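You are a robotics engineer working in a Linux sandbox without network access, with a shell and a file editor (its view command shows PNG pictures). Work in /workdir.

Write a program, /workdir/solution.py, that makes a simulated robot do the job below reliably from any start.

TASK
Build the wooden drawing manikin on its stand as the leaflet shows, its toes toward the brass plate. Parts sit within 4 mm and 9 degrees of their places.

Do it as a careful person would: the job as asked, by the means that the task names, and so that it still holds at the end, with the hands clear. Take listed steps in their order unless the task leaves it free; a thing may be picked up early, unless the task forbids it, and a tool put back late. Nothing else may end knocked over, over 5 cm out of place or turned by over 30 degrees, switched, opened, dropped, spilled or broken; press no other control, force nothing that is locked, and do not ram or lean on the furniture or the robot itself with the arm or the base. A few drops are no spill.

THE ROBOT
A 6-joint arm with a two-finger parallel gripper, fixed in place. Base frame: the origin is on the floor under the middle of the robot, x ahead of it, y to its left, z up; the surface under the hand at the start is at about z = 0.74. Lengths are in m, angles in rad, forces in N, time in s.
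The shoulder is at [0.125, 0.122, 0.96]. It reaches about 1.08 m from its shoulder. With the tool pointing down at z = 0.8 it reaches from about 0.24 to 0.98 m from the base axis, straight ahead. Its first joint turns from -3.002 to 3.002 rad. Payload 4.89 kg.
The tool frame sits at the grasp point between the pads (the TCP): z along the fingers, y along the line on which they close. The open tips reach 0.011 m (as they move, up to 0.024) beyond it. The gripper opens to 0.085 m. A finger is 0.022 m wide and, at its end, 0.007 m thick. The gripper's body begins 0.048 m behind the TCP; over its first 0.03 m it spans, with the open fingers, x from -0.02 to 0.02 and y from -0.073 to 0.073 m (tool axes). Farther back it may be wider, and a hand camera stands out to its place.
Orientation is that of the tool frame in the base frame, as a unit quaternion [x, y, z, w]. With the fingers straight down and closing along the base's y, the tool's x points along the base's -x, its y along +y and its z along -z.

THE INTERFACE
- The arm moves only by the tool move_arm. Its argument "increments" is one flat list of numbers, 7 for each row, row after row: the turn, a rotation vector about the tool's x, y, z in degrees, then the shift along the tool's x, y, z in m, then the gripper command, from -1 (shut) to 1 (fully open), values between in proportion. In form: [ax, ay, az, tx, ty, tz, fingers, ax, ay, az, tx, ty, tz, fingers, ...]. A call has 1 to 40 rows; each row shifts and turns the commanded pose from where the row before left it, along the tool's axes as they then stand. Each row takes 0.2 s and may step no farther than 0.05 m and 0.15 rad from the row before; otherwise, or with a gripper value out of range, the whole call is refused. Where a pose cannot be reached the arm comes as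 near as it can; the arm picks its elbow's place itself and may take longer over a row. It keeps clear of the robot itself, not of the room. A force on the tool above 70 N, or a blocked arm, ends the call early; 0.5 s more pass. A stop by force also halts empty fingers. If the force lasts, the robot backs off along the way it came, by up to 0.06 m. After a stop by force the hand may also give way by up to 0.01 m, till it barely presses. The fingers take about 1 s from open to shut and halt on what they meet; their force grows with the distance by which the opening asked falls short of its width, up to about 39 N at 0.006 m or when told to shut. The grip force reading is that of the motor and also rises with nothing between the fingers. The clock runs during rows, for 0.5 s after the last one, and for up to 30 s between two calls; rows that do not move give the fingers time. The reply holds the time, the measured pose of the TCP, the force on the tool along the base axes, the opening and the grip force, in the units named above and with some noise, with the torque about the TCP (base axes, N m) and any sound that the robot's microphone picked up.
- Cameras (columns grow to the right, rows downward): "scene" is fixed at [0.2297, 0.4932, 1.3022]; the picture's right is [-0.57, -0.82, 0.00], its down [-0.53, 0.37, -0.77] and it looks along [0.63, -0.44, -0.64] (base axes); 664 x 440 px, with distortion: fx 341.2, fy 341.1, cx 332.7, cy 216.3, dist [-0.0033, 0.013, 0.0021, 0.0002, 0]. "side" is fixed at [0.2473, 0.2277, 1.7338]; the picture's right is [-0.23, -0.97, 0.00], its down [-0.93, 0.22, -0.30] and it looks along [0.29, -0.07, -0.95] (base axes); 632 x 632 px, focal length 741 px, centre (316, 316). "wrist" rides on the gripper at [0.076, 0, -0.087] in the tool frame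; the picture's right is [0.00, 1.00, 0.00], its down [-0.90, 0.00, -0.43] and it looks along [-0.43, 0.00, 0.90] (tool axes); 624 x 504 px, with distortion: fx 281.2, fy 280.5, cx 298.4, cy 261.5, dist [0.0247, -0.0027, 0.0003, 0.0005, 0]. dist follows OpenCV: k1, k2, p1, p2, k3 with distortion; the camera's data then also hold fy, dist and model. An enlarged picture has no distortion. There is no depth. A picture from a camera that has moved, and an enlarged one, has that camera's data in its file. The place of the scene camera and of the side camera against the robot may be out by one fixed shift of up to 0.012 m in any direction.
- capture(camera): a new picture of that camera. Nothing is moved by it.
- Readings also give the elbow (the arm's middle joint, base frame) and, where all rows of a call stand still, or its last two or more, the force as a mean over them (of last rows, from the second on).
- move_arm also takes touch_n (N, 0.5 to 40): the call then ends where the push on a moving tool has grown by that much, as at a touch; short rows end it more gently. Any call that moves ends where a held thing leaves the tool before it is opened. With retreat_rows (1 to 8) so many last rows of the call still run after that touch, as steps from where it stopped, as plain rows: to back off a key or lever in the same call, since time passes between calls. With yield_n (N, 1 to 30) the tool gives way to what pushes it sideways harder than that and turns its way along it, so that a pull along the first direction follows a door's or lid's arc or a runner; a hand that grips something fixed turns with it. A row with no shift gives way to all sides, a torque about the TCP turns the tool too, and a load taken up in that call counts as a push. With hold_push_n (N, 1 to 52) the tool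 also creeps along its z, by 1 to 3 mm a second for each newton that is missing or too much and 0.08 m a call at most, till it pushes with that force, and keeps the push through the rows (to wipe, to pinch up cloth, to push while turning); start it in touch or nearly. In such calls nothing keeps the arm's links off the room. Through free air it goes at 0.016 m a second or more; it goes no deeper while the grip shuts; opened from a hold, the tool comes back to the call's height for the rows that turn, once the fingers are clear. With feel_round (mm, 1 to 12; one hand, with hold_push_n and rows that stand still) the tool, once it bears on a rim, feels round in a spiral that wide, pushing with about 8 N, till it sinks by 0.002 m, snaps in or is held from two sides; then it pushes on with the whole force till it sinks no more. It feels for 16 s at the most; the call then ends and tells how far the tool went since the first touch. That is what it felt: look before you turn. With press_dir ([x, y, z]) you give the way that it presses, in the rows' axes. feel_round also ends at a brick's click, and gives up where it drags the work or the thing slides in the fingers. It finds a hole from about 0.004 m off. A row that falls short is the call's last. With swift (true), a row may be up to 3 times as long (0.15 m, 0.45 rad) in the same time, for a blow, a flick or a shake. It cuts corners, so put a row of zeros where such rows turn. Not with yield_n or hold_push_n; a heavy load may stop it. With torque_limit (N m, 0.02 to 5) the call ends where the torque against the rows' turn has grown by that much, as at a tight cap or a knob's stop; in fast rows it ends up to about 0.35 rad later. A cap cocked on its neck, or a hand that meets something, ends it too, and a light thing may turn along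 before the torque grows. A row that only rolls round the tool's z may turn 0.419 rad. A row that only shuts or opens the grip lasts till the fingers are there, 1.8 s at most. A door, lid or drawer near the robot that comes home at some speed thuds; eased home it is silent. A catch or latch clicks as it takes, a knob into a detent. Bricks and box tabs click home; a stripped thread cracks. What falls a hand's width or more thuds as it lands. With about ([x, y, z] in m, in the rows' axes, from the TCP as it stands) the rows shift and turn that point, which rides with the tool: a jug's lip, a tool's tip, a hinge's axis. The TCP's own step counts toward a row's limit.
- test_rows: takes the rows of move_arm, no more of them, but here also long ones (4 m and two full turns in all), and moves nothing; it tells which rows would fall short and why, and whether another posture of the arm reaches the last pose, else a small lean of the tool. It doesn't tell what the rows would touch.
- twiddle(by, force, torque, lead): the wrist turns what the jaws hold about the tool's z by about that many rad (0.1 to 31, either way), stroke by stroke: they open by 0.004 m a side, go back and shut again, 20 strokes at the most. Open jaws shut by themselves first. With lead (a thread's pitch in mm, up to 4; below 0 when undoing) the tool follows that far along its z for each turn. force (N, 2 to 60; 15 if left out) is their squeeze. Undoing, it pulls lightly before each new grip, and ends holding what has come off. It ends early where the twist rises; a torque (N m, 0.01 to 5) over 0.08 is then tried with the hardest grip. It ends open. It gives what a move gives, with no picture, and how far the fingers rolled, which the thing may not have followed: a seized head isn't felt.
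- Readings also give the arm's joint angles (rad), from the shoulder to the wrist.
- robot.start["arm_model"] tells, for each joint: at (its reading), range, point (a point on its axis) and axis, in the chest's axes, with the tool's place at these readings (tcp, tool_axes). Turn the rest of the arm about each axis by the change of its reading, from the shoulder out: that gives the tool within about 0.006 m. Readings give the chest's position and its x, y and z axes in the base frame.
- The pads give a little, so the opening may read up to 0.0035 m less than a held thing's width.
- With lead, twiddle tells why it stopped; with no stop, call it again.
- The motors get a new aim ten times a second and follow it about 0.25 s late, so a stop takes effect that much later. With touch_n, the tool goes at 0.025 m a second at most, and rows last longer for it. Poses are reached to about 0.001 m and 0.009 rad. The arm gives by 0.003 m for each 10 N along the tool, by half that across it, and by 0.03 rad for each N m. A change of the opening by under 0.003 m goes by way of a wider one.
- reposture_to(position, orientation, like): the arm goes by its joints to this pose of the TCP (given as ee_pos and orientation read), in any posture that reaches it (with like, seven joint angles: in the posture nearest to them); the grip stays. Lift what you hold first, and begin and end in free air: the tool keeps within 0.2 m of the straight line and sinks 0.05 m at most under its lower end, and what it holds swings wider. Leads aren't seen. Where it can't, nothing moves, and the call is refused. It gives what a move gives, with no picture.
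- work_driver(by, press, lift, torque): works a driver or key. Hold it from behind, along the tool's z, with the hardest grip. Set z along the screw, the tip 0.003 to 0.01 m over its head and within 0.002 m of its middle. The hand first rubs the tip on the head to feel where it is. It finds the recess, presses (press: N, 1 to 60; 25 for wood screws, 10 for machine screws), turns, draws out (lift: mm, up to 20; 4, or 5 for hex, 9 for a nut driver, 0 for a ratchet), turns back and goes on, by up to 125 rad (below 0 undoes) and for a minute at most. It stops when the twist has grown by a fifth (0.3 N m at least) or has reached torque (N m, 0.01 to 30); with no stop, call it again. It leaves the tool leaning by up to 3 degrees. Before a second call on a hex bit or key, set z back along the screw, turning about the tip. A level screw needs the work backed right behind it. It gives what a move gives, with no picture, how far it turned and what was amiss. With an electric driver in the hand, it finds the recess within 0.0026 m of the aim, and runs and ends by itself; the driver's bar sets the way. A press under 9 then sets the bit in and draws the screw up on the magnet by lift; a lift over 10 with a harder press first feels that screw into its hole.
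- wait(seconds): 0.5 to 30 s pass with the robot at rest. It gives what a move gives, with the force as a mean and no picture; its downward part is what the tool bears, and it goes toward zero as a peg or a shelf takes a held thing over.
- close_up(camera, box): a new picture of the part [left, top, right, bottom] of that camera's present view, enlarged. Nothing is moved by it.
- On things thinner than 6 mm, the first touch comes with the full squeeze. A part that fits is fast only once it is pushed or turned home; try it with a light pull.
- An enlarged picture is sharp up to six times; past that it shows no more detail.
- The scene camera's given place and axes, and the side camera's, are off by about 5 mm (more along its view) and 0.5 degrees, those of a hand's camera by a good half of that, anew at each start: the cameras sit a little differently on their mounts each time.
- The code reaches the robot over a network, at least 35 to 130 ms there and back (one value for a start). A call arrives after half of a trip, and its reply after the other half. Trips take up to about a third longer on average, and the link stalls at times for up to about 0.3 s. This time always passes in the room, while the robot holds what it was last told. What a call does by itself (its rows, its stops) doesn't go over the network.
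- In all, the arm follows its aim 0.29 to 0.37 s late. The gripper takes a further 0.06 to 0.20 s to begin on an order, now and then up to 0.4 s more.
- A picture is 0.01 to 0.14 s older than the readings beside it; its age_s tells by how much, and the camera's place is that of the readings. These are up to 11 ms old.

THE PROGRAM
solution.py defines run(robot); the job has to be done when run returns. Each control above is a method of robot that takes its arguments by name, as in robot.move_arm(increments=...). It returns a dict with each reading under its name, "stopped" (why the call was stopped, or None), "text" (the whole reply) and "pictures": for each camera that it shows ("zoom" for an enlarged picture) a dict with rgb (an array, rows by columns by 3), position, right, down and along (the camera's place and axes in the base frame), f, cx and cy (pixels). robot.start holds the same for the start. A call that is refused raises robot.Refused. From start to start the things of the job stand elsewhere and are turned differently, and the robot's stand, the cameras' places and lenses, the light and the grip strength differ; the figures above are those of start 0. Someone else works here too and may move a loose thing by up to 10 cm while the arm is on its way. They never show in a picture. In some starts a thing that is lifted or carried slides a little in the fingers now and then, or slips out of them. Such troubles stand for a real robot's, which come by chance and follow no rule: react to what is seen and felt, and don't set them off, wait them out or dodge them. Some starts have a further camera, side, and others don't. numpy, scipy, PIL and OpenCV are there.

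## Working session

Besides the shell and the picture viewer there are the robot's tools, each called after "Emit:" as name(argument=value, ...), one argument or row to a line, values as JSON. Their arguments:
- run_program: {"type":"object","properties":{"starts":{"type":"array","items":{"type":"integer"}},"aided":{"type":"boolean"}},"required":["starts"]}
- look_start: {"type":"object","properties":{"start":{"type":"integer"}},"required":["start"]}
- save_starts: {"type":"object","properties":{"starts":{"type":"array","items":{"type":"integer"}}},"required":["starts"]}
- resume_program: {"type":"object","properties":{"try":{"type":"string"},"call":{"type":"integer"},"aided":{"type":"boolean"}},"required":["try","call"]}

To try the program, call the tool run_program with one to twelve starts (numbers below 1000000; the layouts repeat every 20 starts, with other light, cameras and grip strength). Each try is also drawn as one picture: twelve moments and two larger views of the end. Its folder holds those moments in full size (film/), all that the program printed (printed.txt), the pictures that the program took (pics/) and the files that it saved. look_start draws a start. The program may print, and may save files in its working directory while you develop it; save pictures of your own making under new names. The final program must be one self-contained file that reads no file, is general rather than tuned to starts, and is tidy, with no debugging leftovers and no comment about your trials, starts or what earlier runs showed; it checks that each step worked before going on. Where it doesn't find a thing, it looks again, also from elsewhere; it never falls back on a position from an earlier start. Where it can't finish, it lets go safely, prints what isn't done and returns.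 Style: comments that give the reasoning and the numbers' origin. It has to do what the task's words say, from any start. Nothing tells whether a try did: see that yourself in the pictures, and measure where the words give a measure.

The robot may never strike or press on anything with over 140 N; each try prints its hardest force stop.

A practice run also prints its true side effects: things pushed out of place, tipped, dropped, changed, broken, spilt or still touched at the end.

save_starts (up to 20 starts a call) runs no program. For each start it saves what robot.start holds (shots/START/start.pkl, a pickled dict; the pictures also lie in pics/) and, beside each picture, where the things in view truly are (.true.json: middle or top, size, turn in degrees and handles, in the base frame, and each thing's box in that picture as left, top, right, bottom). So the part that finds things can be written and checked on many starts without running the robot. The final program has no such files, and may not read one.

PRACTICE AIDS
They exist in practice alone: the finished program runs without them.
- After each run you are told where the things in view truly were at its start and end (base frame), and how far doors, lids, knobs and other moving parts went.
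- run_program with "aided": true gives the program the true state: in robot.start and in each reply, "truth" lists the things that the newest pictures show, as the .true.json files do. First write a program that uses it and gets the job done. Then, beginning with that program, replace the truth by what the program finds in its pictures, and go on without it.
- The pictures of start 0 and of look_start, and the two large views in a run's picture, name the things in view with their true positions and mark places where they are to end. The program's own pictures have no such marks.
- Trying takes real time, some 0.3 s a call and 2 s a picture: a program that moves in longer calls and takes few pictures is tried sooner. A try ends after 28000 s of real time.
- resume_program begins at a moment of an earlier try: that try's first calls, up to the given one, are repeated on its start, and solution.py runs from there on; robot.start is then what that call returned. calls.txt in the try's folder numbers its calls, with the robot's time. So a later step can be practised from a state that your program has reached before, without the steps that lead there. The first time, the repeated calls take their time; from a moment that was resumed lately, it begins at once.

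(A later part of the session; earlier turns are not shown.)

```bash
cd /workdir; d=$(ls -d runs/* | tail -1); cat $d/printed.txt | tr -s ' '
```

```text
roll
1 [-1.6 0.4 -0.4] [-1.6 0.4 -0.4] [-0.11 0. -0.24] [-0.785, -0.119, 0.0, 2.056, 1.939, 1.571, -0.78]
1 [-1.6 0.4 -0.4] [-1.6 0.4 -0.4] [-0.11 0. -0.03] [-0.785, -0.119, 0.0, 2.056, 1.939, 1.571, -0.78]
1 [-1.6 0.4 -0.4] [-1.6 0.4 -0.4] [-0.11 0. 0.07] [-0.785, -0.119, 0.0, 2.056, 1.939, 1.571, -0.78]
1 [-0.7 0. -0.2] [-0.7 0. -0.2] [-0.11 0. 0.17] [-0.785, -0.117, 0.0, 2.054, 1.939, 1.571, -0.78]
1 [-0.7 0. -0.3] [-0.7 0. -0.3] [-0.11 0. 0.27] [-0.785, -0.117, 0.0, 2.054, 1.939, 1.571, -0.78]
1 [-0.7 0. -0.2] [-0.7 0. -0.2] [-0.11 0. -0.2 ] [-0.785, -0.117, 0.0, 2.054, 1.939, 1.571, -0.771]
1 [-0.7 0. -0.2] [-0.7 0. -0.2] [-0.11 0. -0.1 ] [-0.785, -0.117, 0.0, 2.054, 1.939, 1.571, -0.771]
1 [-0.7 0. -0.3] [-0.7 0. -0.3] [-0.11 0. -0. ] [-0.785, -0.117, 0.0, 2.054, 1.939, 1.571, -0.771]
1 [-0.7 0. -0.2] [-0.7 0. -0.2] [-0.11 0. 0.1 ] [-0.785, -0.117, 0.0, 2.054, 1.939, 1.571, -0.771]
1 [-0.7 0. -0.2] [-0.7 0. -0.2] [-0.11 0. 0.2 ] [-0.785, -0.117, 0.0, 2.054, 1.939, 1.571, -0.771]
1 [-0.7 0. -0.3] [-0.7 0. -0.3] [-0.11 0. -0.16] [-0.785, -0.117, 0.0, 2.054, 1.939, 1.571, -0.763]
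1 [-0.7 0. -0.2] [-0.7 0. -0.2] [-0.11 0. -0.06] [-0.785, -0.117, 0.0, 2.054, 1.939, 1.571, -0.763]
-1 [-0.7 0. -0.3] [-0.7 0. -0.3] [-0.11 0. -0.16] [-0.785, -0.117, 0.0, 2.054, 1.939, 1.571, -0.763]
-1 [-0.7 0. -0.2] [-0.7 0. -0.2] [-0.11 0. -0.26] [-0.785, -0.117, 0.0, 2.054, 1.939, 1.571, -0.763]
-1 [-0.7 0. -0.2] [-0.7 0. -0.2] [-0.11 0. 0.1 ] [-0.785, -0.117, 0.0, 2.054, 1.939, 1.571, -0.771]
-1 [-0.7 0. -0.2] [-0.7 0. -0.2] [-0.11 0. -0. ] [-0.785, -0.117, 0.0, 2.054, 1.939, 1.571, -0.771]
-1 [-0.7 0. -0.2] [-0.7 0. -0.2] [-0.11 0. -0.1 ] [-0.785, -0.117, 0.0, 2.054, 1.939, 1.571, -0.771]
-1 [-0.7 0. -0.2] [-0.7 0. -0.2] [-0.11 0. -0.2 ] [-0.785, -0.117, 0.0, 2.054, 1.939, 1.571, -0.771]
-1 [-0.7 0. -0.2] [-0.7 0. -0.2] [-0.11 0. -0.3 ] [-0.785, -0.117, 0.0, 2.054, 1.939, 1.571, -0.771]
-1 [-0.7 0. -0.2] [-0.7 0. -0.2] [-0.11 0. -0.06] [-0.785, -0.117, 0.0, 2.054, 1.939, 1.571, -0.778]
-1 [-0.7 0. -0.2] [-0.7 0. -0.2] [-0.11 0. 0.07] [-0.785, -0.117, 0.0, 2.054, 1.939, 1.571, -0.78]
-1 [ 0.3 -0.7 0.2] [ 0.3 -0.7 0.2] [-0.11 0. -0.03] [-0.785, -0.113, 0.0, 2.051, 1.939, 1.571, -0.778]
-1 [-0.7 -0.1 -0.4] [-0.7 -0.1 -0.4] [-0.11 0. -0.13] [-0.785, -0.117, 0.0, 2.054, 1.939, 1.571, -0.78]
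-1 [-0.7 -0.1 -0.3] [-0.7 -0.1 -0.3] [-0.11 0. -0.23] [-0.785, -0.117, 0.0, 2.054, 1.939, 1.571, -0.78]
1 [-0.7 -0.1 -0.3] [-0.7 -0.1 -0.3] [-0.11 0. -0.13] [-0.785, -0.117, 0.0, 2.054, 1.939, 1.571, -0.78]
1 [-0.7 -0.1 -0.3] [-0.7 -0.1 -0.3] [-0.11 0. -0.03] [-0.785, -0.117, 0.0, 2.054, 1.939, 1.571, -0.78]
1 [-0.7 -0.1 -0.3] [-0.7 -0.1 -0.3] [-0.11 0. 0.07] [-0.785, -0.117, 0.0, 2.054, 1.939, 1.571, -0.78]
x
1 [-0.7 -0.1 -0.3] [-0.4 -0.1 -0.3] [-0.11 0. 0.07] [-0.785, -0.117, 0.0, 2.054, 1.939, 1.571, -0.78]
1 [-0.7 -0.1 -0.3] [-0.1 -0.1 -0.3] [-0.11 0. 0.07] [-0.785, -0.117, 0.0, 2.054, 1.939, 1.571, -0.78]
1 [-0.7 -0.1 -0.3] [ 0.2 -0.1 -0.3] [-0.11 0. 0.07] [-0.785, -0.117, 0.0, 2.054, 1.939, 1.571, -0.78]
1 [-1.7 -0.2 -0.1] [-0.5 -0.21 -0.1 ] [-0.11 0. 0.07] [-0.787, -0.119, 0.0, 2.056, 1.939, 1.571, -0.782]
1 [-1.6 -0.2 -0.1] [-0.1 -0.21 -0.1 ] [-0.11 0. 0.07] [-0.787, -0.119, 0.0, 2.056, 1.939, 1.571, -0.782]
1 [-1.6 -0.2 -0.1] [ 0.2 -0.21 -0.1 ] [-0.11 0. 0.07] [-0.787, -0.119, 0.0, 2.056, 1.939, 1.571, -0.782]
1 [-2.4 0.3 -0.2] [-0.3 0.29 -0.2 ] [-0.11 0. 0.07] [-0.787, -0.122, 0.0, 2.058, 1.939, 1.571, -0.782]
1 [-2.4 0.3 -0.2] [-0. 0.29 -0.2 ] [-0.11 0. 0.07] [-0.787, -0.122, 0.0, 2.058, 1.939, 1.571, -0.782]
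1 [-3.1 -0.5 -0.3] [-0.4 -0.51 -0.3 ] [-0.11 0. 0.07] [-0.791, -0.122, 0.0, 2.059, 1.939, 1.571, -0.784]
1 [-3.9 -0.1 -0.2] [-0.9 -0.12 -0.2 ] [-0.11 0. 0.07] [-0.791, -0.124, 0.0, 2.061, 1.937, 1.571, -0.785]
1 [-3.9 -0.1 -0.1] [-0.6 -0.12 -0.1 ] [-0.11 0. 0.07] [-0.791, -0.124, 0.0, 2.061, 1.937, 1.571, -0.785]
1 [-3.9 -0.1 -0.1] [-0.3 -0.12 -0.1 ] [-0.11 0. 0.07] [-0.791, -0.124, 0.0, 2.061, 1.937, 1.571, -0.785]
1 [-3.9 -0.1 -0.1] [-0. -0.12 -0.1 ] [-0.11 0. 0.07] [-0.791, -0.124, 0.0, 2.061, 1.937, 1.571, -0.785]
1 [-3.9 -0.1 -0.1] [ 0.3 -0.12 -0.1 ] [-0.11 0. 0.07] [-0.791, -0.124, 0.0, 2.061, 1.937, 1.571, -0.785]
-1 [-3.9 -0.1 -0.1] [-0. -0.12 -0.1 ] [-0.11 0. 0.07] [-0.791, -0.124, 0.0, 2.061, 1.937, 1.571, -0.785]
-1 [-3.9 -0.1 -0.1] [-0.3 -0.12 -0.1 ] [-0.11 0. 0.07] [-0.791, -0.124, 0.0, 2.061, 1.937, 1.571, -0.785]
-1 [-3.9 -0.1 -0.1] [-0.6 -0.12 -0.1 ] [-0.11 0. 0.07] [-0.791, -0.124, 0.0, 2.061, 1.937, 1.571, -0.785]
-1 [-3.1 -0.4 -0.3] [-0.1 -0.42 -0.3 ] [-0.11 0. 0.07] [-0.791, -0.122, 0.0, 2.058, 1.937, 1.571, -0.784]
-1 [-3.2 -0.4 -0.3] [-0.5 -0.41 -0.3 ] [-0.11 0. 0.07] [-0.791, -0.122, 0.0, 2.059, 1.939, 1.571, -0.784]
-1 [-2.7 0.4 -0.3] [-0.3 0.39 -0.3 ] [-0.11 0. 0.07] [-0.787, -0.122, 0.0, 2.058, 1.939, 1.571, -0.782]
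-1 [-2.7 0.3 -0.3] [-0.6 0.29 -0.3 ] [-0.11 0. 0.07] [-0.787, -0.122, 0.0, 2.058, 1.939, 1.571, -0.782]
-1 [-2.7 0.3 -0.3] [-0.9 0.29 -0.3 ] [-0.11 0. 0.07] [-0.787, -0.122, 0.0, 2.058, 1.939, 1.571, -0.782]
-1 [-2.7 0.3 -0.3] [-1.2 0.29 -0.3 ] [-0.11 0. 0.07] [-0.787, -0.122, 0.0, 2.058, 1.939, 1.571, -0.782]
-1 [-1.4 -0.1 -0.2] [-0.2 -0.11 -0.2 ] [-0.11 0. 0.07] [-0.787, -0.119, 0.0, 2.056, 1.939, 1.571, -0.782]
-1 [-1.5 -0.1 -0.2] [-0.6 -0.1 -0.2] [-0.11 0. 0.07] [-0.787, -0.119, 0.0, 2.056, 1.939, 1.571, -0.782]
-1 [-0.3 0. 0. ] [ 0.3 -0. 0. ] [-0.11 0. 0.07] [-0.784, -0.117, 0.0, 2.053, 1.939, 1.571, -0.778]
-1 [-0.7 0. 0. ] [-0.4 -0. 0. ] [-0.11 0. 0.07] [-0.785, -0.117, 0.0, 2.054, 1.939, 1.571, -0.778]
-1 [-0.6 0. 0. ] [-0.6 0. 0. ] [-0.11 0. 0.07] [-0.785, -0.117, 0.0, 2.054, 1.939, 1.571, -0.778]
1 [-0.6 0. 0. ] [-0.3 -0. 0. ] [-0.11 0. 0.07] [-0.785, -0.117, 0.0, 2.054, 1.939, 1.571, -0.778]
1 [-0.7 -0.1 0. ] [-0.1 -0.1 0. ] [-0.11 0. 0.07] [-0.785, -0.117, 0.0, 2.054, 1.939, 1.571, -0.778]
1 [-0.6 0. 0. ] [ 0.3 -0. 0. ] [-0.11 0. 0.07] [-0.785, -0.117, 0.0, 2.054, 1.939, 1.571, -0.778]
z
1 [-0.8 0.1 -2.4] [ 0.1 0.1 -0.4] [-0.11 0. 0.07] [-0.785, -0.115, 0.0, 2.058, 1.944, 1.571, -0.778]
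1 [-0.8 0.2 -4.3] [ 0.1 0.2 -0.3] [-0.11 0. 0.07] [-0.785, -0.113, 0.0, 2.063, 1.95, 1.571, -0.78]
1 [-0.9 0.1 -6.2] [-0. 0.1 -0.2] [-0.11 0. 0.07] [-0.785, -0.112, 0.0, 2.066, 1.957, 1.571, -0.78]
1 [-1.3 -0.9 -8.2] [-0.4 -0.9 -0.2] [-0.11 -0.11 0.07] [-0.787, -0.11, 0.0, 2.07, 1.962, 1.571, -0.782]
1 [ -1.2 -0.7 -10.3] [-0.3 -0.7 -0.3] [-0.11 0. 0.07] [-0.787, -0.108, 0.0, 2.073, 1.967, 1.571, -0.782]
1 [ -1.4 -0.6 -12.2] [-0.5 -0.6 -0.2] [-0.11 0. 0.07] [-0.787, -0.106, 0.0, 2.077, 1.972, 1.571, -0.782]
1 [ -0.9 0.3 -14.4] [-0. 0.3 -0.4] [-0.11 0. 0.07] [-0.785, -0.103, 0.0, 2.08, 1.979, 1.571, -0.778]
1 [ -0.7 0.2 -16.5] [ 0.2 0.2 -0.5] [-0.11 0. 0.07] [-0.785, -0.101, 0.0, 2.086, 1.984, 1.571, -0.78]
1 [ -0.9 0.4 -18.5] [-0. 0.4 -0.5] [-0.11 0. 0.07] [-0.785, -0.099, 0.0, 2.089, 1.991, 1.571, -0.78]
1 [ -0.8 0.1 -19.4] [0.1 0.1 0.6] [-0.11 0. 0.07] [-0.785, -0.098, 0.0, 2.091, 1.995, 1.571, -0.78]
-1 [ -0.9 0.5 -18.3] [-0. 0.5 -0.3] [-0.11 0. 0.07] [-0.785, -0.099, 0.0, 2.089, 1.991, 1.571, -0.778]
-1 [ -1. 0.3 -16.3] [-0.1 0.3 -0.3] [-0.11 0. 0.07] [-0.785, -0.101, 0.0, 2.086, 1.984, 1.571, -0.778]
-1 [ -0.8 0.4 -14.3] [ 0.1 0.4 -0.3] [-0.11 0. 0.07] [-0.785, -0.103, 0.0, 2.082, 1.979, 1.571, -0.778]
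-1 [ -0.7 0.5 -12. ] [0.2 0.5 0. ] [-0.11 0. 0.07] [-0.785, -0.106, 0.0, 2.077, 1.974, 1.571, -0.778]
-1 [ -0.8 0.3 -10.3] [ 0.1 0.3 -0.3] [-0.11 -0.11 0.07] [-0.785, -0.108, 0.0, 2.073, 1.967, 1.571, -0.778]
-1 [-0.9 0.2 -8.4] [-0. 0.2 -0.4] [-0.11 0. 0.07] [-0.785, -0.11, 0.0, 2.07, 1.962, 1.571, -0.778]
-1 [-0.9 0.1 -6. ] [-0. 0.1 0. ] [-0.11 0. 0.07] [-0.785, -0.112, 0.0, 2.066, 1.955, 1.571, -0.778]
-1 [-1.5 -0.7 -3.9] [-0.6 -0.7 0.1] [-0.11 0. 0.07] [-0.787, -0.115, 0.0, 2.063, 1.95, 1.571, -0.782]
-1 [-0.8 0.1 -2.1] [ 0.1 0.1 -0.1] [-0.11 0. 0.07] [-0.785, -0.117, 0.0, 2.058, 1.944, 1.571, -0.778]
-1 [-0.7 0.4 0.1] [0.2 0.4 0.1] [-0.11 -0.11 0.07] [-0.785, -0.119, 0.0, 2.054, 1.937, 1.571, -0.778]
1 [-1.6 -0.4 -2. ] [-0.7 -0.4 0. ] [-0.11 0. 0.07] [-0.787, -0.117, 0.0, 2.058, 1.943, 1.571, -0.782]
1 [-1.5 -0.4 -3.9] [-0.6 -0.4 0.1] [-0.11 0. 0.07] [-0.787, -0.115, 0.0, 2.063, 1.95, 1.571, -0.782]
1 [-1.3 -0.6 -6.1] [-0.4 -0.6 -0.1] [-0.11 0. 0.07] [-0.787, -0.113, 0.0, 2.066, 1.955, 1.571, -0.782]
```

View /workdir/pics/a.png

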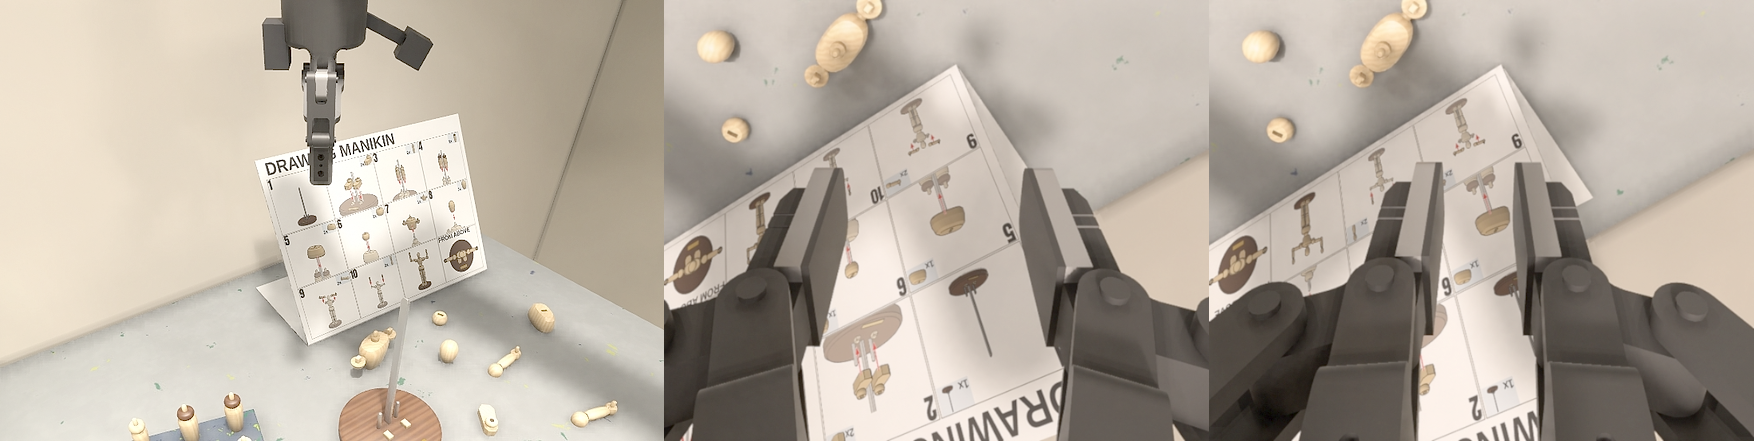

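```bash
cd /workdir; ls; ls dev runs shots/0; cat lib0.py; cat tr.py; cat sheet.py
```

```text
ba0.py
dev
lib0.py
pics
runs
sheet.py
shots
solution.py
start0
t1.py
tr.py
dev:
parts0.py
parts1.py
shape.py
stand.py
stand2.py
stand2_cam.pkl
stand2_tool.pkl
stand_cam.pkl
stand_tool.pkl

runs:
002_start0
003_start0
004_start0
005_start0
006_start0

shots/0:
pics
start.pkl
import numpy as np, time, pickle, cv2
from scipy.spatial.transform import Rotation as Rot
def T_of(R,p):
    T=np.eye(4); T[:3,:3]=R; T[:3,3]=p; return T
def pose_of(r): return T_of(Rot.from_quat(r['orientation']).as_matrix(), r['ee_pos'])
def tool(az,tilt):
    """az: direction of tool x (camera side); tilt: body leans toward the camera side"""
    R0=np.array([[1,0,0],[0,-1,0],[0,0,-1.]])
    return Rot.from_euler('z',az,degrees=True).as_matrix()@Rot.from_euler('y',tilt,degrees=True).as_matrix()@R0
CAM=np.array([0.076,0,-0.087]); AX=np.array([-0.43,0,0.903])
def view(p,az,tilt,d):
    R=tool(az,tilt); return T_of(R,np.array(p)-R@(CAM+d*AX))
def rows(A,B,g,step=0.04,ang=0.13):
    rv=Rot.from_matrix(A[:3,:3].T@B[:3,:3]).as_rotvec(); d=B[:3,3]-A[:3,3]
    n=int(max(1,np.ceil(np.linalg.norm(d)/step),np.ceil(np.linalg.norm(rv)/ang)))
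    out=[]
    for i in range(n):
        R=A[:3,:3]@Rot.from_rotvec(rv*i/n).as_matrix()
        out.append(list(np.degrees(rv/n))+list(R.T@d/n)+[g])
    return out
def err(A,B):
    return np.round((B[:3,3]-A[:3,3])*1000,2), np.round(np.degrees(Rot.from_matrix(B[:3,:3]@A[:3,:3].T).as_rotvec()),2)
def flat(rs): return [float(v) for r in rs for v in r]
class Arm:
    def __init__(s,robot):
        s.r=robot; s.C=pose_of(robot.start); s.last=robot.start; s.g=1
        w=robot.start['pictures']['wrist']
        s.mount=np.linalg.inv(s.C)@T_of(np.c_[w['right'],w['down'],w['along']],w['position'])
    def go(s,B,g=None,step=0.04,**k):
        if g is not None: s.g=g
        rs=rows(s.C,B,s.g,step)
        while rs:
            s.last=s.r.move_arm(increments=flat(rs[:38]+[[0]*6+[s.g]]*2),**k); rs=rs[38:]
            if s.last['stopped']: print('STOP',s.last['text'])
        s.C=B
        e=err(B,pose_of(s.last))
        if np.abs(e[0]).max()>3: print('ERR',e)
        return s.last
    def jump(s,B):
        s.last=s.r.reposture_to(position=[float(v) for v in B[:3,3]],orientation=[float(v) for v in Rot.from_matrix(B[:3,:3]).as_quat()],like=[-0.3,0,0,1.8,1.8,1.57,0]); s.C=B
    def zoom(s,p,rad):
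        Tc=pose_of(s.last)@s.mount
        q=Tc[:3,:3].T@(np.array(p)-Tc[:3,3]); u=281.2*q[0]/q[2]+298.4; v=281.2*q[1]/q[2]+261.5
        h=max(42,281.2*rad/q[2]); w=h*624/504
        u=np.clip(u,w,624-w); v=np.clip(v,h,504-h)
        return s.r.close_up(camera='wrist',box=[int(u-w),int(v-h),int(u+w),int(v+h)])
import json,glob,pickle,numpy as np
def truth(s):
    out=[]
    for c in ['side','scene','wrist']:
        try: t=json.load(open(f'/workdir/shots/{s}/pics/000_{c}.true.json'))['things']
        except FileNotFoundError: continue
        for o in t:
            if not any(o['name']==p['name'] and o['centre']==p['centre'] for p in out): out.append(o)
    return out
import cv2,numpy as np
def sheet(ims,path,cols=4,w=480,labels=None):
    out=[]
    for i,im in enumerate(ims):
        h=int(w*504/624)
        im=cv2.resize(im,(w,h),interpolation=cv2.INTER_AREA)
        if labels: cv2.putText(im,str(labels[i]),(4,16),0,0.55,(0,0,255),2)
        out.append(im)
    while len(out)%cols: out.append(np.zeros_like(out[0]))
    cv2.imwrite(path,np.vstack([np.hstack(out[i:i+cols]) for i in range(0,len(out),cols)]))
```

```bash
cd /workdir; cat dev/shape.py; cat dev/parts1.py | head -120; cat solution.py
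```

```text
"""offline shape measuring"""
import pickle,numpy as np,cv2,sys
sys.path.insert(0,'/workdir')
from scipy.spatial.transform import Rotation as Rot
from scipy.spatial import ConvexHull
from scipy.optimize import least_squares
from scipy.ndimage import map_coordinates, gaussian_filter1d
from lib0 import T_of
def cam(p): return T_of(Rot.from_matrix(np.c_[p['right'],p['down'],p['along']]).as_matrix(),p['position'])
def twist(v): return T_of(Rot.from_rotvec(v[3:6]).as_matrix(),v[:3])
def loft(rings,n=48,pw=2,at=(0,0,0)):
    a=np.arange(n)*2*np.pi/n; c,s=np.cos(a),np.sin(a)
    k=(abs(c)**pw+abs(s)**pw)**(-1/pw)
    return np.vstack([np.c_[r[1]*c*k,r[-1]*s*k,np.full(n,r[0])] for r in rings])+at
def boxes(rings,at=(0,0,0)):
    return np.array([[sx*rx,sy*ry,z] for z,rx,ry in rings for sx,sy in((1,1),(-1,1),(-1,-1),(1,-1))],float)+at
class View:
    def __init__(s,p,T):
        s.p=p; s.f=p['f']; s.c=np.array([p['cx'],p['cy']])-.5; s.T=T
        s.rgb=p['rgb']; im=cv2.GaussianBlur(p['rgb'].astype(np.float32),(0,0),0.7); s.im=im
def proj(v,Tco,X):
    q=X@Tco[:3,:3].T+Tco[:3,3]; return v.f*q[:,:2]/q[:,2:]+v.c
def planes(V):
    e=ConvexHull(V,qhull_options='QJ').equations
    return e
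def first_hit(pl,o,d):
    best=np.full(len(d),np.inf); who=np.full(len(d),-1)
    for k,e in enumerate(pl):
        if e is None: continue
        den=d@e[:,:3].T; num=-(e[:,:3]@o+e[:,3])
        with np.errstate(all='ignore'): t=num/den
        en=np.where(den<0,t,-np.inf).max(1); ex=np.where(den>0,t,np.inf).min(1)
        h=(en<ex)&(en<best)&(en>0); best[h]=en[h]; who[h]=k
    return who
def samples(v,Tco,pieces,pl,sp=5):
    """pieces: list of (verts(m),material)"""
    out=[]; off=0; Toc=np.linalg.inv(Tco); mats=[m for _,m in pieces]+['bg']
    H,W=v.rgb.shape[:2]
    for k,(V,m) in enumerate(pieces):
        if ((V@Tco[:3,:3].T+Tco[:3,3])[:,2]<0.01).any(): off+=len(V); continue
        uv=proj(v,Tco,V); h=cv2.convexHull(uv.astype(np.float32),returnPoints=False)[:,0]
        P=uv[h]; D=np.roll(P,-1,0)-P; l=np.linalg.norm(D,axis=1); cum=np.r_[0,np.cumsum(l)]
        s=np.arange(sp/2,cum[-1],sp); e=np.searchsorted(cum,s)-1; t=(s-cum[e])/l[e]
        n=np.c_[D[e,1],-D[e,0]]/l[e,None]; x=P[e]+t[:,None]*D[e]
        n*=np.sign(((x-P.mean(0))*n).sum(1))[:,None]
        i,j=h[e],np.roll(h,-1)[e]
        z=(V@Tco[:3,:3].T+Tco[:3,3])[:,2]; t=t/z[j]/((1-t)/z[i]+t/z[j])
        ok=(x>4).all(1)&(x<[W-5,H-5]).all(1)
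        x,n,i,j,t=x[ok],n[ok],i[ok],j[ok],t[ok]
        ray=lambda x: np.c_[(x-v.c)/v.f,np.ones(len(x))]@Toc[:3,:3].T
        a=first_hit(pl,Toc[:3,3],ray(x-1.5*n)); b=first_hit(pl,Toc[:3,3],ray(x+2.5*n)); 
        ok=(a==k)&np.array([mats[q]!=m for q in b],bool)
        if m=='skip': ok[:]=False
        out.append((i[ok]+off,j[ok]+off,t[ok],x[ok],n[ok],np.full(ok.sum(),k),b[ok])); off+=len(V)
    return [np.concatenate(c) for c in zip(*out)]
def edges(v,x,n,rng):
    s=np.arange(-rng-2,rng+2.01,0.5); P=x[:,None]+s[None,:,None]*n[:,None]
    c=cv2.remap(v.im,P[...,0].astype(np.float32),P[...,1].astype(np.float32),cv2.INTER_LINEAR,borderMode=cv2.BORDER_REPLICATE)
    g=np.linalg.norm(c[:,2:]-c[:,:-2],axis=2); s1=s[1:-1]
    lg=np.log(c+12); F=np.stack([lg.mean(2)*.35,lg[...,0]-lg[...,2],lg[...,0]-lg[...,1]],2)
    ge=np.linalg.norm(F[:,2:]-F[:,:-2],axis=2)
    w=np.exp(-.5*(s1/rng)**2)*(abs(s1)<=rng)
    k=(ge*w).argmax(1)
    g2=np.where(abs(s1[None]-s1[k][:,None])<=1.5,g,0); k=np.clip(g2.argmax(1),1,len(s1)-2); r=np.arange(len(k))
    a,b,cc=g[r,k-1],g[r,k],g[r,k+1]
    d=s1[k]+0.5*np.clip(.5*(a-cc)/np.minimum(a-2*b+cc,-1e-6),-1,1)
    return d,b*((b>=a)&(b>=cc))
def solve(build,p0,sig,views,place,ranges,sp=5,verbose=True):
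    """build(p)->pieces in mm; place(p,vi)->T_cam_obj; sig: prior sd per key (absent: fixed)"""
    keys=list(sig); p=dict(p0); sg=np.array([sig[k] for k in keys]); x0=np.array([p0[k] for k in keys])
    for rng in ranges:
        pcs=[(V/1000,m) for V,m in build(p)]; pl=[planes(V) for V,_ in pcs]
        data=[]
        for vi,v in enumerate(views):
            i,j,t,x,n,k,b=samples(v,place(p,vi),pcs,pl,sp)
            if not len(x): data.append(None); continue
            d,st=edges(v,x,n,rng); ok=st>2.5
            data.append((i[ok],j[ok],t[ok,None],(x+d[:,None]*n)[ok],n[ok],k[ok]))
        def res(z,split=False):
            q=dict(p); q.update(zip(keys,x0+z*sg)); V=np.vstack([V for V,_ in build(q)])/1000; out=[]
            for vi,(v,d) in enumerate(zip(views,data)):
                if d is None: out.append(np.zeros(0)); continue
                i,j,t,x,n,_=d
                out.append(((proj(v,place(q,vi),V[i]*(1-t)+V[j]*t)-x)*n).sum(1))
            return out if split else np.concatenate(out+[z*0.7])
        z=(np.array([p[k] for k in keys])-x0)/sg
        for it in range(3):
            r=res(z); J=np.stack([(res(z+1e-4*e)-r)/1e-4 for e in np.eye(len(z))],1) if it==0 else J
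            w=1/(1+(r/(0.25*rng))**2); w[-len(z):]=1
            A=J.T@(J*w[:,None]); z=z-np.linalg.solve(A,J.T@(w*r))
        p.update(zip(keys,x0+z*sg)); r=res(z)[:-len(z)]
        if verbose: print(rng,len(r),'med',np.median(abs(r)).round(3),'in1',(abs(r)<1).mean().round(2))
    sd=np.sqrt(np.diag(np.linalg.inv(A)))*sg*0.7
    ims=[]
    for vi,v in enumerate(views):
        im=cv2.resize(v.rgb[...,::-1],None,fx=2,fy=2,interpolation=cv2.INTER_CUBIC); x=samples(v,place(p,vi),pcs,pl,3)[3]
        for u in (x+.5)*2-.5: cv2.circle(im,tuple(int(round(a)) for a in u),1,(255,0,0),-1)
        ims.append(im)
    return p,dict(zip(keys,sd)),ims,res(z,True)
def show(p,sd): print('  '.join(f'{k}={p[k]:.2f}±{sd[k]:.2f}' for k in sd))
from parts0 import *
from sheet import sheet
def prof(p,n,two=False):
    out=[];i=0
    while f'{n}z{i}' in p:
        out.append((p[f'{n}z{i}'],p[f'{n}r{i}'],p.get(f'{n}s{i}',p[f'{n}r{i}'])));i+=1
    return out
def mkp(**profiles):
    p={}
    for n,rs in profiles.items():
        for i,r in enumerate(rs):
            p[f'{n}z{i}']=r[0];p[f'{n}r{i}']=r[1]
            if len(r)>2:p[f'{n}s{i}']=r[2]
    return p
def peg(z,at=(0,0,0)): return loft([(z-1,3),(z+8.2,3),(z+10,1.6)],24,at=at)
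def alongx(V,z): return np.c_[V[:,2],V[:,1],V[:,0]+z]
M={}
M['foot']=(lambda p:[(np.array([[s*p[f'x{i}'],p[f'y{i}'],z] for i in range(4) for s in(1,-1) for z in(0,p['h'])]),'wood'),(loft(prof(p,'a')),'wood'),(loft([(19.9,p['hr']),(20.02,p['hr'])],24),'hole')],
   dict(mkp(a=[(11,6),(13.5,8),(16,8.5),(18.5,8),(20,6.5)]),h=11,hr=3.2,x0=5,y0=12,x1=9,y1=7,x2=11,y2=-27,x3=6,y3=-35),['az4'],
   [([36,47,48],431-11.5*np.sin(np.radians(51)),43+11.5*np.cos(np.radians(51)),740,51),([37,50],324-11.5*np.sin(np.radians(56)),52+11.5*np.cos(np.radians(56)),740,56)])
M['shin']=(lambda p:[(loft(prof(p,'a')),'wood'),(loft(prof(p,'b')),'wood'),(peg(58),'wood')],
   mkp(a=[(0,7.2),(3,8),(33,9.8),(44,9),(46,7)],b=[(46,6.3),(49,8.7),(52,9.5),(55.5,9),(58,7)]),['az0','bz4'],[([44,63],551,360,752,0)])
M['thigh']=(lambda p:[(loft(prof(p,'a')),'wood'),(loft(prof(p,'b')),'dark'),(peg(60),'wood')],
   mkp(a=[(0,8.7),(3,9.7),(38,12),(46,11),(48,8.5)],b=[(48,7.3),(51,10),(54,10.8),(57.5,10),(60,7.7)]),['az0','bz4'],[([45,64],618,341,752,0)])
M['forearm']=(lambda p:[(loft(prof(p,'a')),'wood'),(loft(prof(p,'b')),'wood'),(loft(prof(p,'c'),24),'wood')],
   mkp(a=[(0,6.3),(2,7),(14,7.3),(34,5.7),(36,4)],b=[(36,4),(38.5,5.2),(41,4)],c=[(41,4,3),(45,7.5,4.5),(53,8.4,4.5),(61,7,3.5),(65,3,2)]),['az0'],[([46,65,66],584,476,752,-106)])
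M['head']=(lambda p:[(loft(prof(p,'a')),'wood')],mkp(a=[(0,8.5),(4,10.7),(12,13.2),(22,14.3),(30,13.2),(36,10),(39,6),(40,2.5)]),['az0'],[([41,57,58],551,-2,740,0)])
def slot(z,p): return (boxes([(z-.1,p['hx'],p['hy']),(z+.02,p['hx'],p['hy'])]),'hole')
M['ball']=(lambda p:[(loft(prof(p,'a')),'wood'),slot(18,p)],dict(mkp(a=[(0,9.5),(4,12.1),(9,13),(14,12.1),(18,9.5)]),hx=2.25,hy=5.25),['az0','az4'],[([39,53,54],625,-61,740,112)])
M['pelvis']=(lambda p:[(loft(prof(p,'a'),pw=p['pw']),'wood'),slot(28,p)],dict(mkp(a=[(0,28,15),(3,29,16),(10,29,16),(23,25,14),(28,19.5,11)]),hx=2.25,hy=5.25,pw=2.6),['az0','az4'],[([38,51,52],523,-206,740,-27)])
def chest(p):
    o=[(loft(prof(p,'a'),pw=p['pw']),'wood'),(loft([(46,p['nr']),(p['nz'],p['nr'])]),'wood'),(peg(p['nz']),'wood')]
    for s in(1,-1):
        o+=[(loft(prof(p,'b'),at=(s*p['sx'],0,0)),'wood'),(boxes([(32,p['kx'],p['ky']),(p['kz0'],p['kx'],p['ky']),(p['kz'],p['kx']-1,p['ky']-1)],(s*p['sx'],0,0)),'wood'),(alongx(loft([(s*25,p['cr']),(s*35,p['cr'])],24),p['cz']),'wood')]
    return o
M['chest']=(chest,dict(mkp(a=[(0,19,12),(14,24,15),(33,29.5,17),(40,29,16.8),(47,26,15)],b=[(23,4.5),(26,8),(30,10),(34,10.5)]),pw=2.6,nr=7,nz=57,sx=40,kx=4,ky=3,kz0=42.5,kz=44,cr=4,cz=29),['az0'],[([40,55,56],616,99,740,-75)])
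M['arm']=(lambda p:[(loft(prof(p,'a')),'wood'),(alongx(loft(prof(p,'b'),24),p['bz']),'wood'),(loft(prof(p,'c'),at=(p['L'],0,0)),'wood'),(peg(p['cz3'],(p['L'],0,0)),'wood')],
   dict(mkp(a=[(0,10),(3,10.5),(7,10.3),(11,8.5),(14,5),(15.3,1.5)],b=[(8,6),(16,7.5),(36,7.5),(47,6)],c=[(0,6),(4,8),(9,8.2),(14,7)]),bz=7.7,L=52),['az0','cz0','bz0','bz3'],
   [([42,59,60],490-25*np.cos(np.radians(-86)),-69-25*np.sin(np.radians(-86)),740,-86),([43,61,62],350-25*np.cos(np.radians(-107)),-89-25*np.sin(np.radians(-107)),740,-107)])
if __name__=='__main__':
  allims=[]
  for name in sys.argv[1:]:
    build,p,fixed,inst=M[name]; p=dict(p)
    sig={k:.15 for k in p if k not in fixed}
    views=[];own=[];pose={}
    for n,(idx,x,y,z,a) in enumerate(inst):
        p.update({f'X{n}':x,f'Y{n}':y,f'Z{n}':z,f'A{n}':a}); pose.update({f'X{n}':1,f'Y{n}':1,f'Z{n}':.01,f'A{n}':.3})
        for i in idx:
            views.append(View(L[i][1],L[i][2]@MOUNT)); own.append(n)
            for k in 'uv': p[f'{k}{len(views)-1}']=0; sig[f'{k}{len(views)-1}']=.02
    def place(p,vi):
        n=own[vi]; C=views[vi].T@twist(np.r_[p[f'u{vi}']/1000,p[f'v{vi}']/1000,0,0,0,0])
        return np.linalg.inv(C)@T_of(Rot.from_euler('z',p[f'A{n}'],degrees=True).as_matrix(),np.array([p[f'X{n}'],p[f'Y{n}'],p[f'Z{n}']])/1000)
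    p,sd,ims,r=solve(build,p,pose,views,place,[12,8,6],verbose=False,sp=3)
    sig.update(pose)
    for rs in ([8,6,5],[4,3,3],[3,2,2]):
        p,sd,ims,r=solve(build,p,sig,views,place,rs,verbose=False,sp=3)
    print('==',name,[round(float(np.median(abs(a))),2) for a in r])
    for n in 'abc':
        if f'{n}z0' in p: print(n,[tuple(round(float(v),2) for v in (r if f'{n}s0' in p else r[:2])) for r in prof(p,n)])
    print({k:round(float(v),2) for k,v in p.items() if not(len(k)==3 and k[0] in 'abc' and k[1] in 'zrs' and k[2].isdigit())})
    allims+=ims[:3]
  sheet(allims,'../pics/a.png',4,440)
import numpy as np, time, pickle, cv2
from scipy.spatial.transform import Rotation as Rot
def T_of(R,p):
    T=np.eye(4); T[:3,:3]=R; T[:3,3]=p; return T
def pose_of(r): return T_of(Rot.from_quat(r['orientation']).as_matrix(), r['ee_pos'])
def tool(az,tilt):
    """az: direction of tool x (camera side); tilt: body leans toward the camera side"""
    R0=np.array([[1,0,0],[0,-1,0],[0,0,-1.]])
    return Rot.from_euler('z',az,degrees=True).as_matrix()@Rot.from_euler('y',tilt,degrees=True).as_matrix()@R0
CAM=np.array([0.076,0,-0.087]); AX=np.array([-0.43,0,0.903])
def view(p,az,tilt,d):
    R=tool(az,tilt); return T_of(R,np.array(p)-R@(CAM+d*AX))
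def rows(A,B,g,step=0.04,ang=0.13):
    rv=Rot.from_matrix(A[:3,:3].T@B[:3,:3]).as_rotvec(); d=B[:3,3]-A[:3,3]
    n=int(max(1,np.ceil(np.linalg.norm(d)/step),np.ceil(np.linalg.norm(rv)/ang)))
    out=[]
    for i in range(n):
        R=A[:3,:3]@Rot.from_rotvec(rv*i/n).as_matrix()
        out.append(list(np.degrees(rv/n))+list(R.T@d/n)+[g])
    return out
def err(A,B):
    return np.round((B[:3,3]-A[:3,3])*1000,2), np.round(np.degrees(Rot.from_matrix(B[:3,:3]@A[:3,:3].T).as_rotvec()),2)
def flat(rs): return [float(v) for r in rs for v in r]
class Arm:
    def __init__(s,robot):
        s.r=robot; s.C=pose_of(robot.start); s.last=robot.start; s.g=1
        w=robot.start['pictures']['wrist']
        s.mount=np.linalg.inv(s.C)@T_of(np.c_[w['right'],w['down'],w['along']],w['position'])
    def go(s,B,g=None,step=0.04,**k):
        if g is not None: s.g=g
        rs=rows(s.C,B,s.g,step)
        while rs:
            s.last=s.r.move_arm(increments=flat(rs[:38]+[[0]*6+[s.g]]*2),**k); rs=rs[38:]
            if s.last['stopped']: print('STOP',s.last['text'])
        s.C=B
        e=err(B,pose_of(s.last))
        if np.abs(e[0]).max()>3: print('ERR',e)
        return s.last
    def jump(s,B):
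        s.last=s.r.reposture_to(position=[float(v) for v in B[:3,3]],orientation=[float(v) for v in Rot.from_matrix(B[:3,:3]).as_quat()],like=[-0.3,0,0,1.8,1.8,1.57,0]); s.C=B
    def zoom(s,p,rad):
        Tc=pose_of(s.last)@s.mount
        q=Tc[:3,:3].T@(np.array(p)-Tc[:3,3]); u=281.2*q[0]/q[2]+298.4; v=281.2*q[1]/q[2]+261.5
        h=max(42,281.2*rad/q[2]); w=h*624/504
        u=np.clip(u,w,624-w); v=np.clip(v,h,504-h)
        return s.r.close_up(camera='wrist',box=[int(u-w),int(v-h),int(u+w),int(v+h)])
def run(robot):
    a=Arm(robot)
    B=T_of(tool(180,0),[0.45,-0.2,1.0]); a.go(B)
    def test(name,row,n):
        print(name); C=a.C.copy(); out=[]
        for sgn in [1]*n+[-1]*n+[1]*3:
            r=robot.move_arm(increments=flat([[sgn*v for v in row]+[1]]))
            C=C@T_of(Rot.from_rotvec(np.radians(row[:3])*sgn).as_matrix(),np.array(row[3:])*sgn)
            e=err(C,pose_of(r)); print(sgn,np.round((np.array(r['ee_pos'])-B[:3,3])*1000,1),e[0],e[1],r['joint angles'])
        a.C=C
    test('roll',[0,0,0.1,0,0,0],12)
    test('x',[0,0,0,0.0003,0,0],14)
    test('z',[0,0,0,0,0,0.002],10)
```

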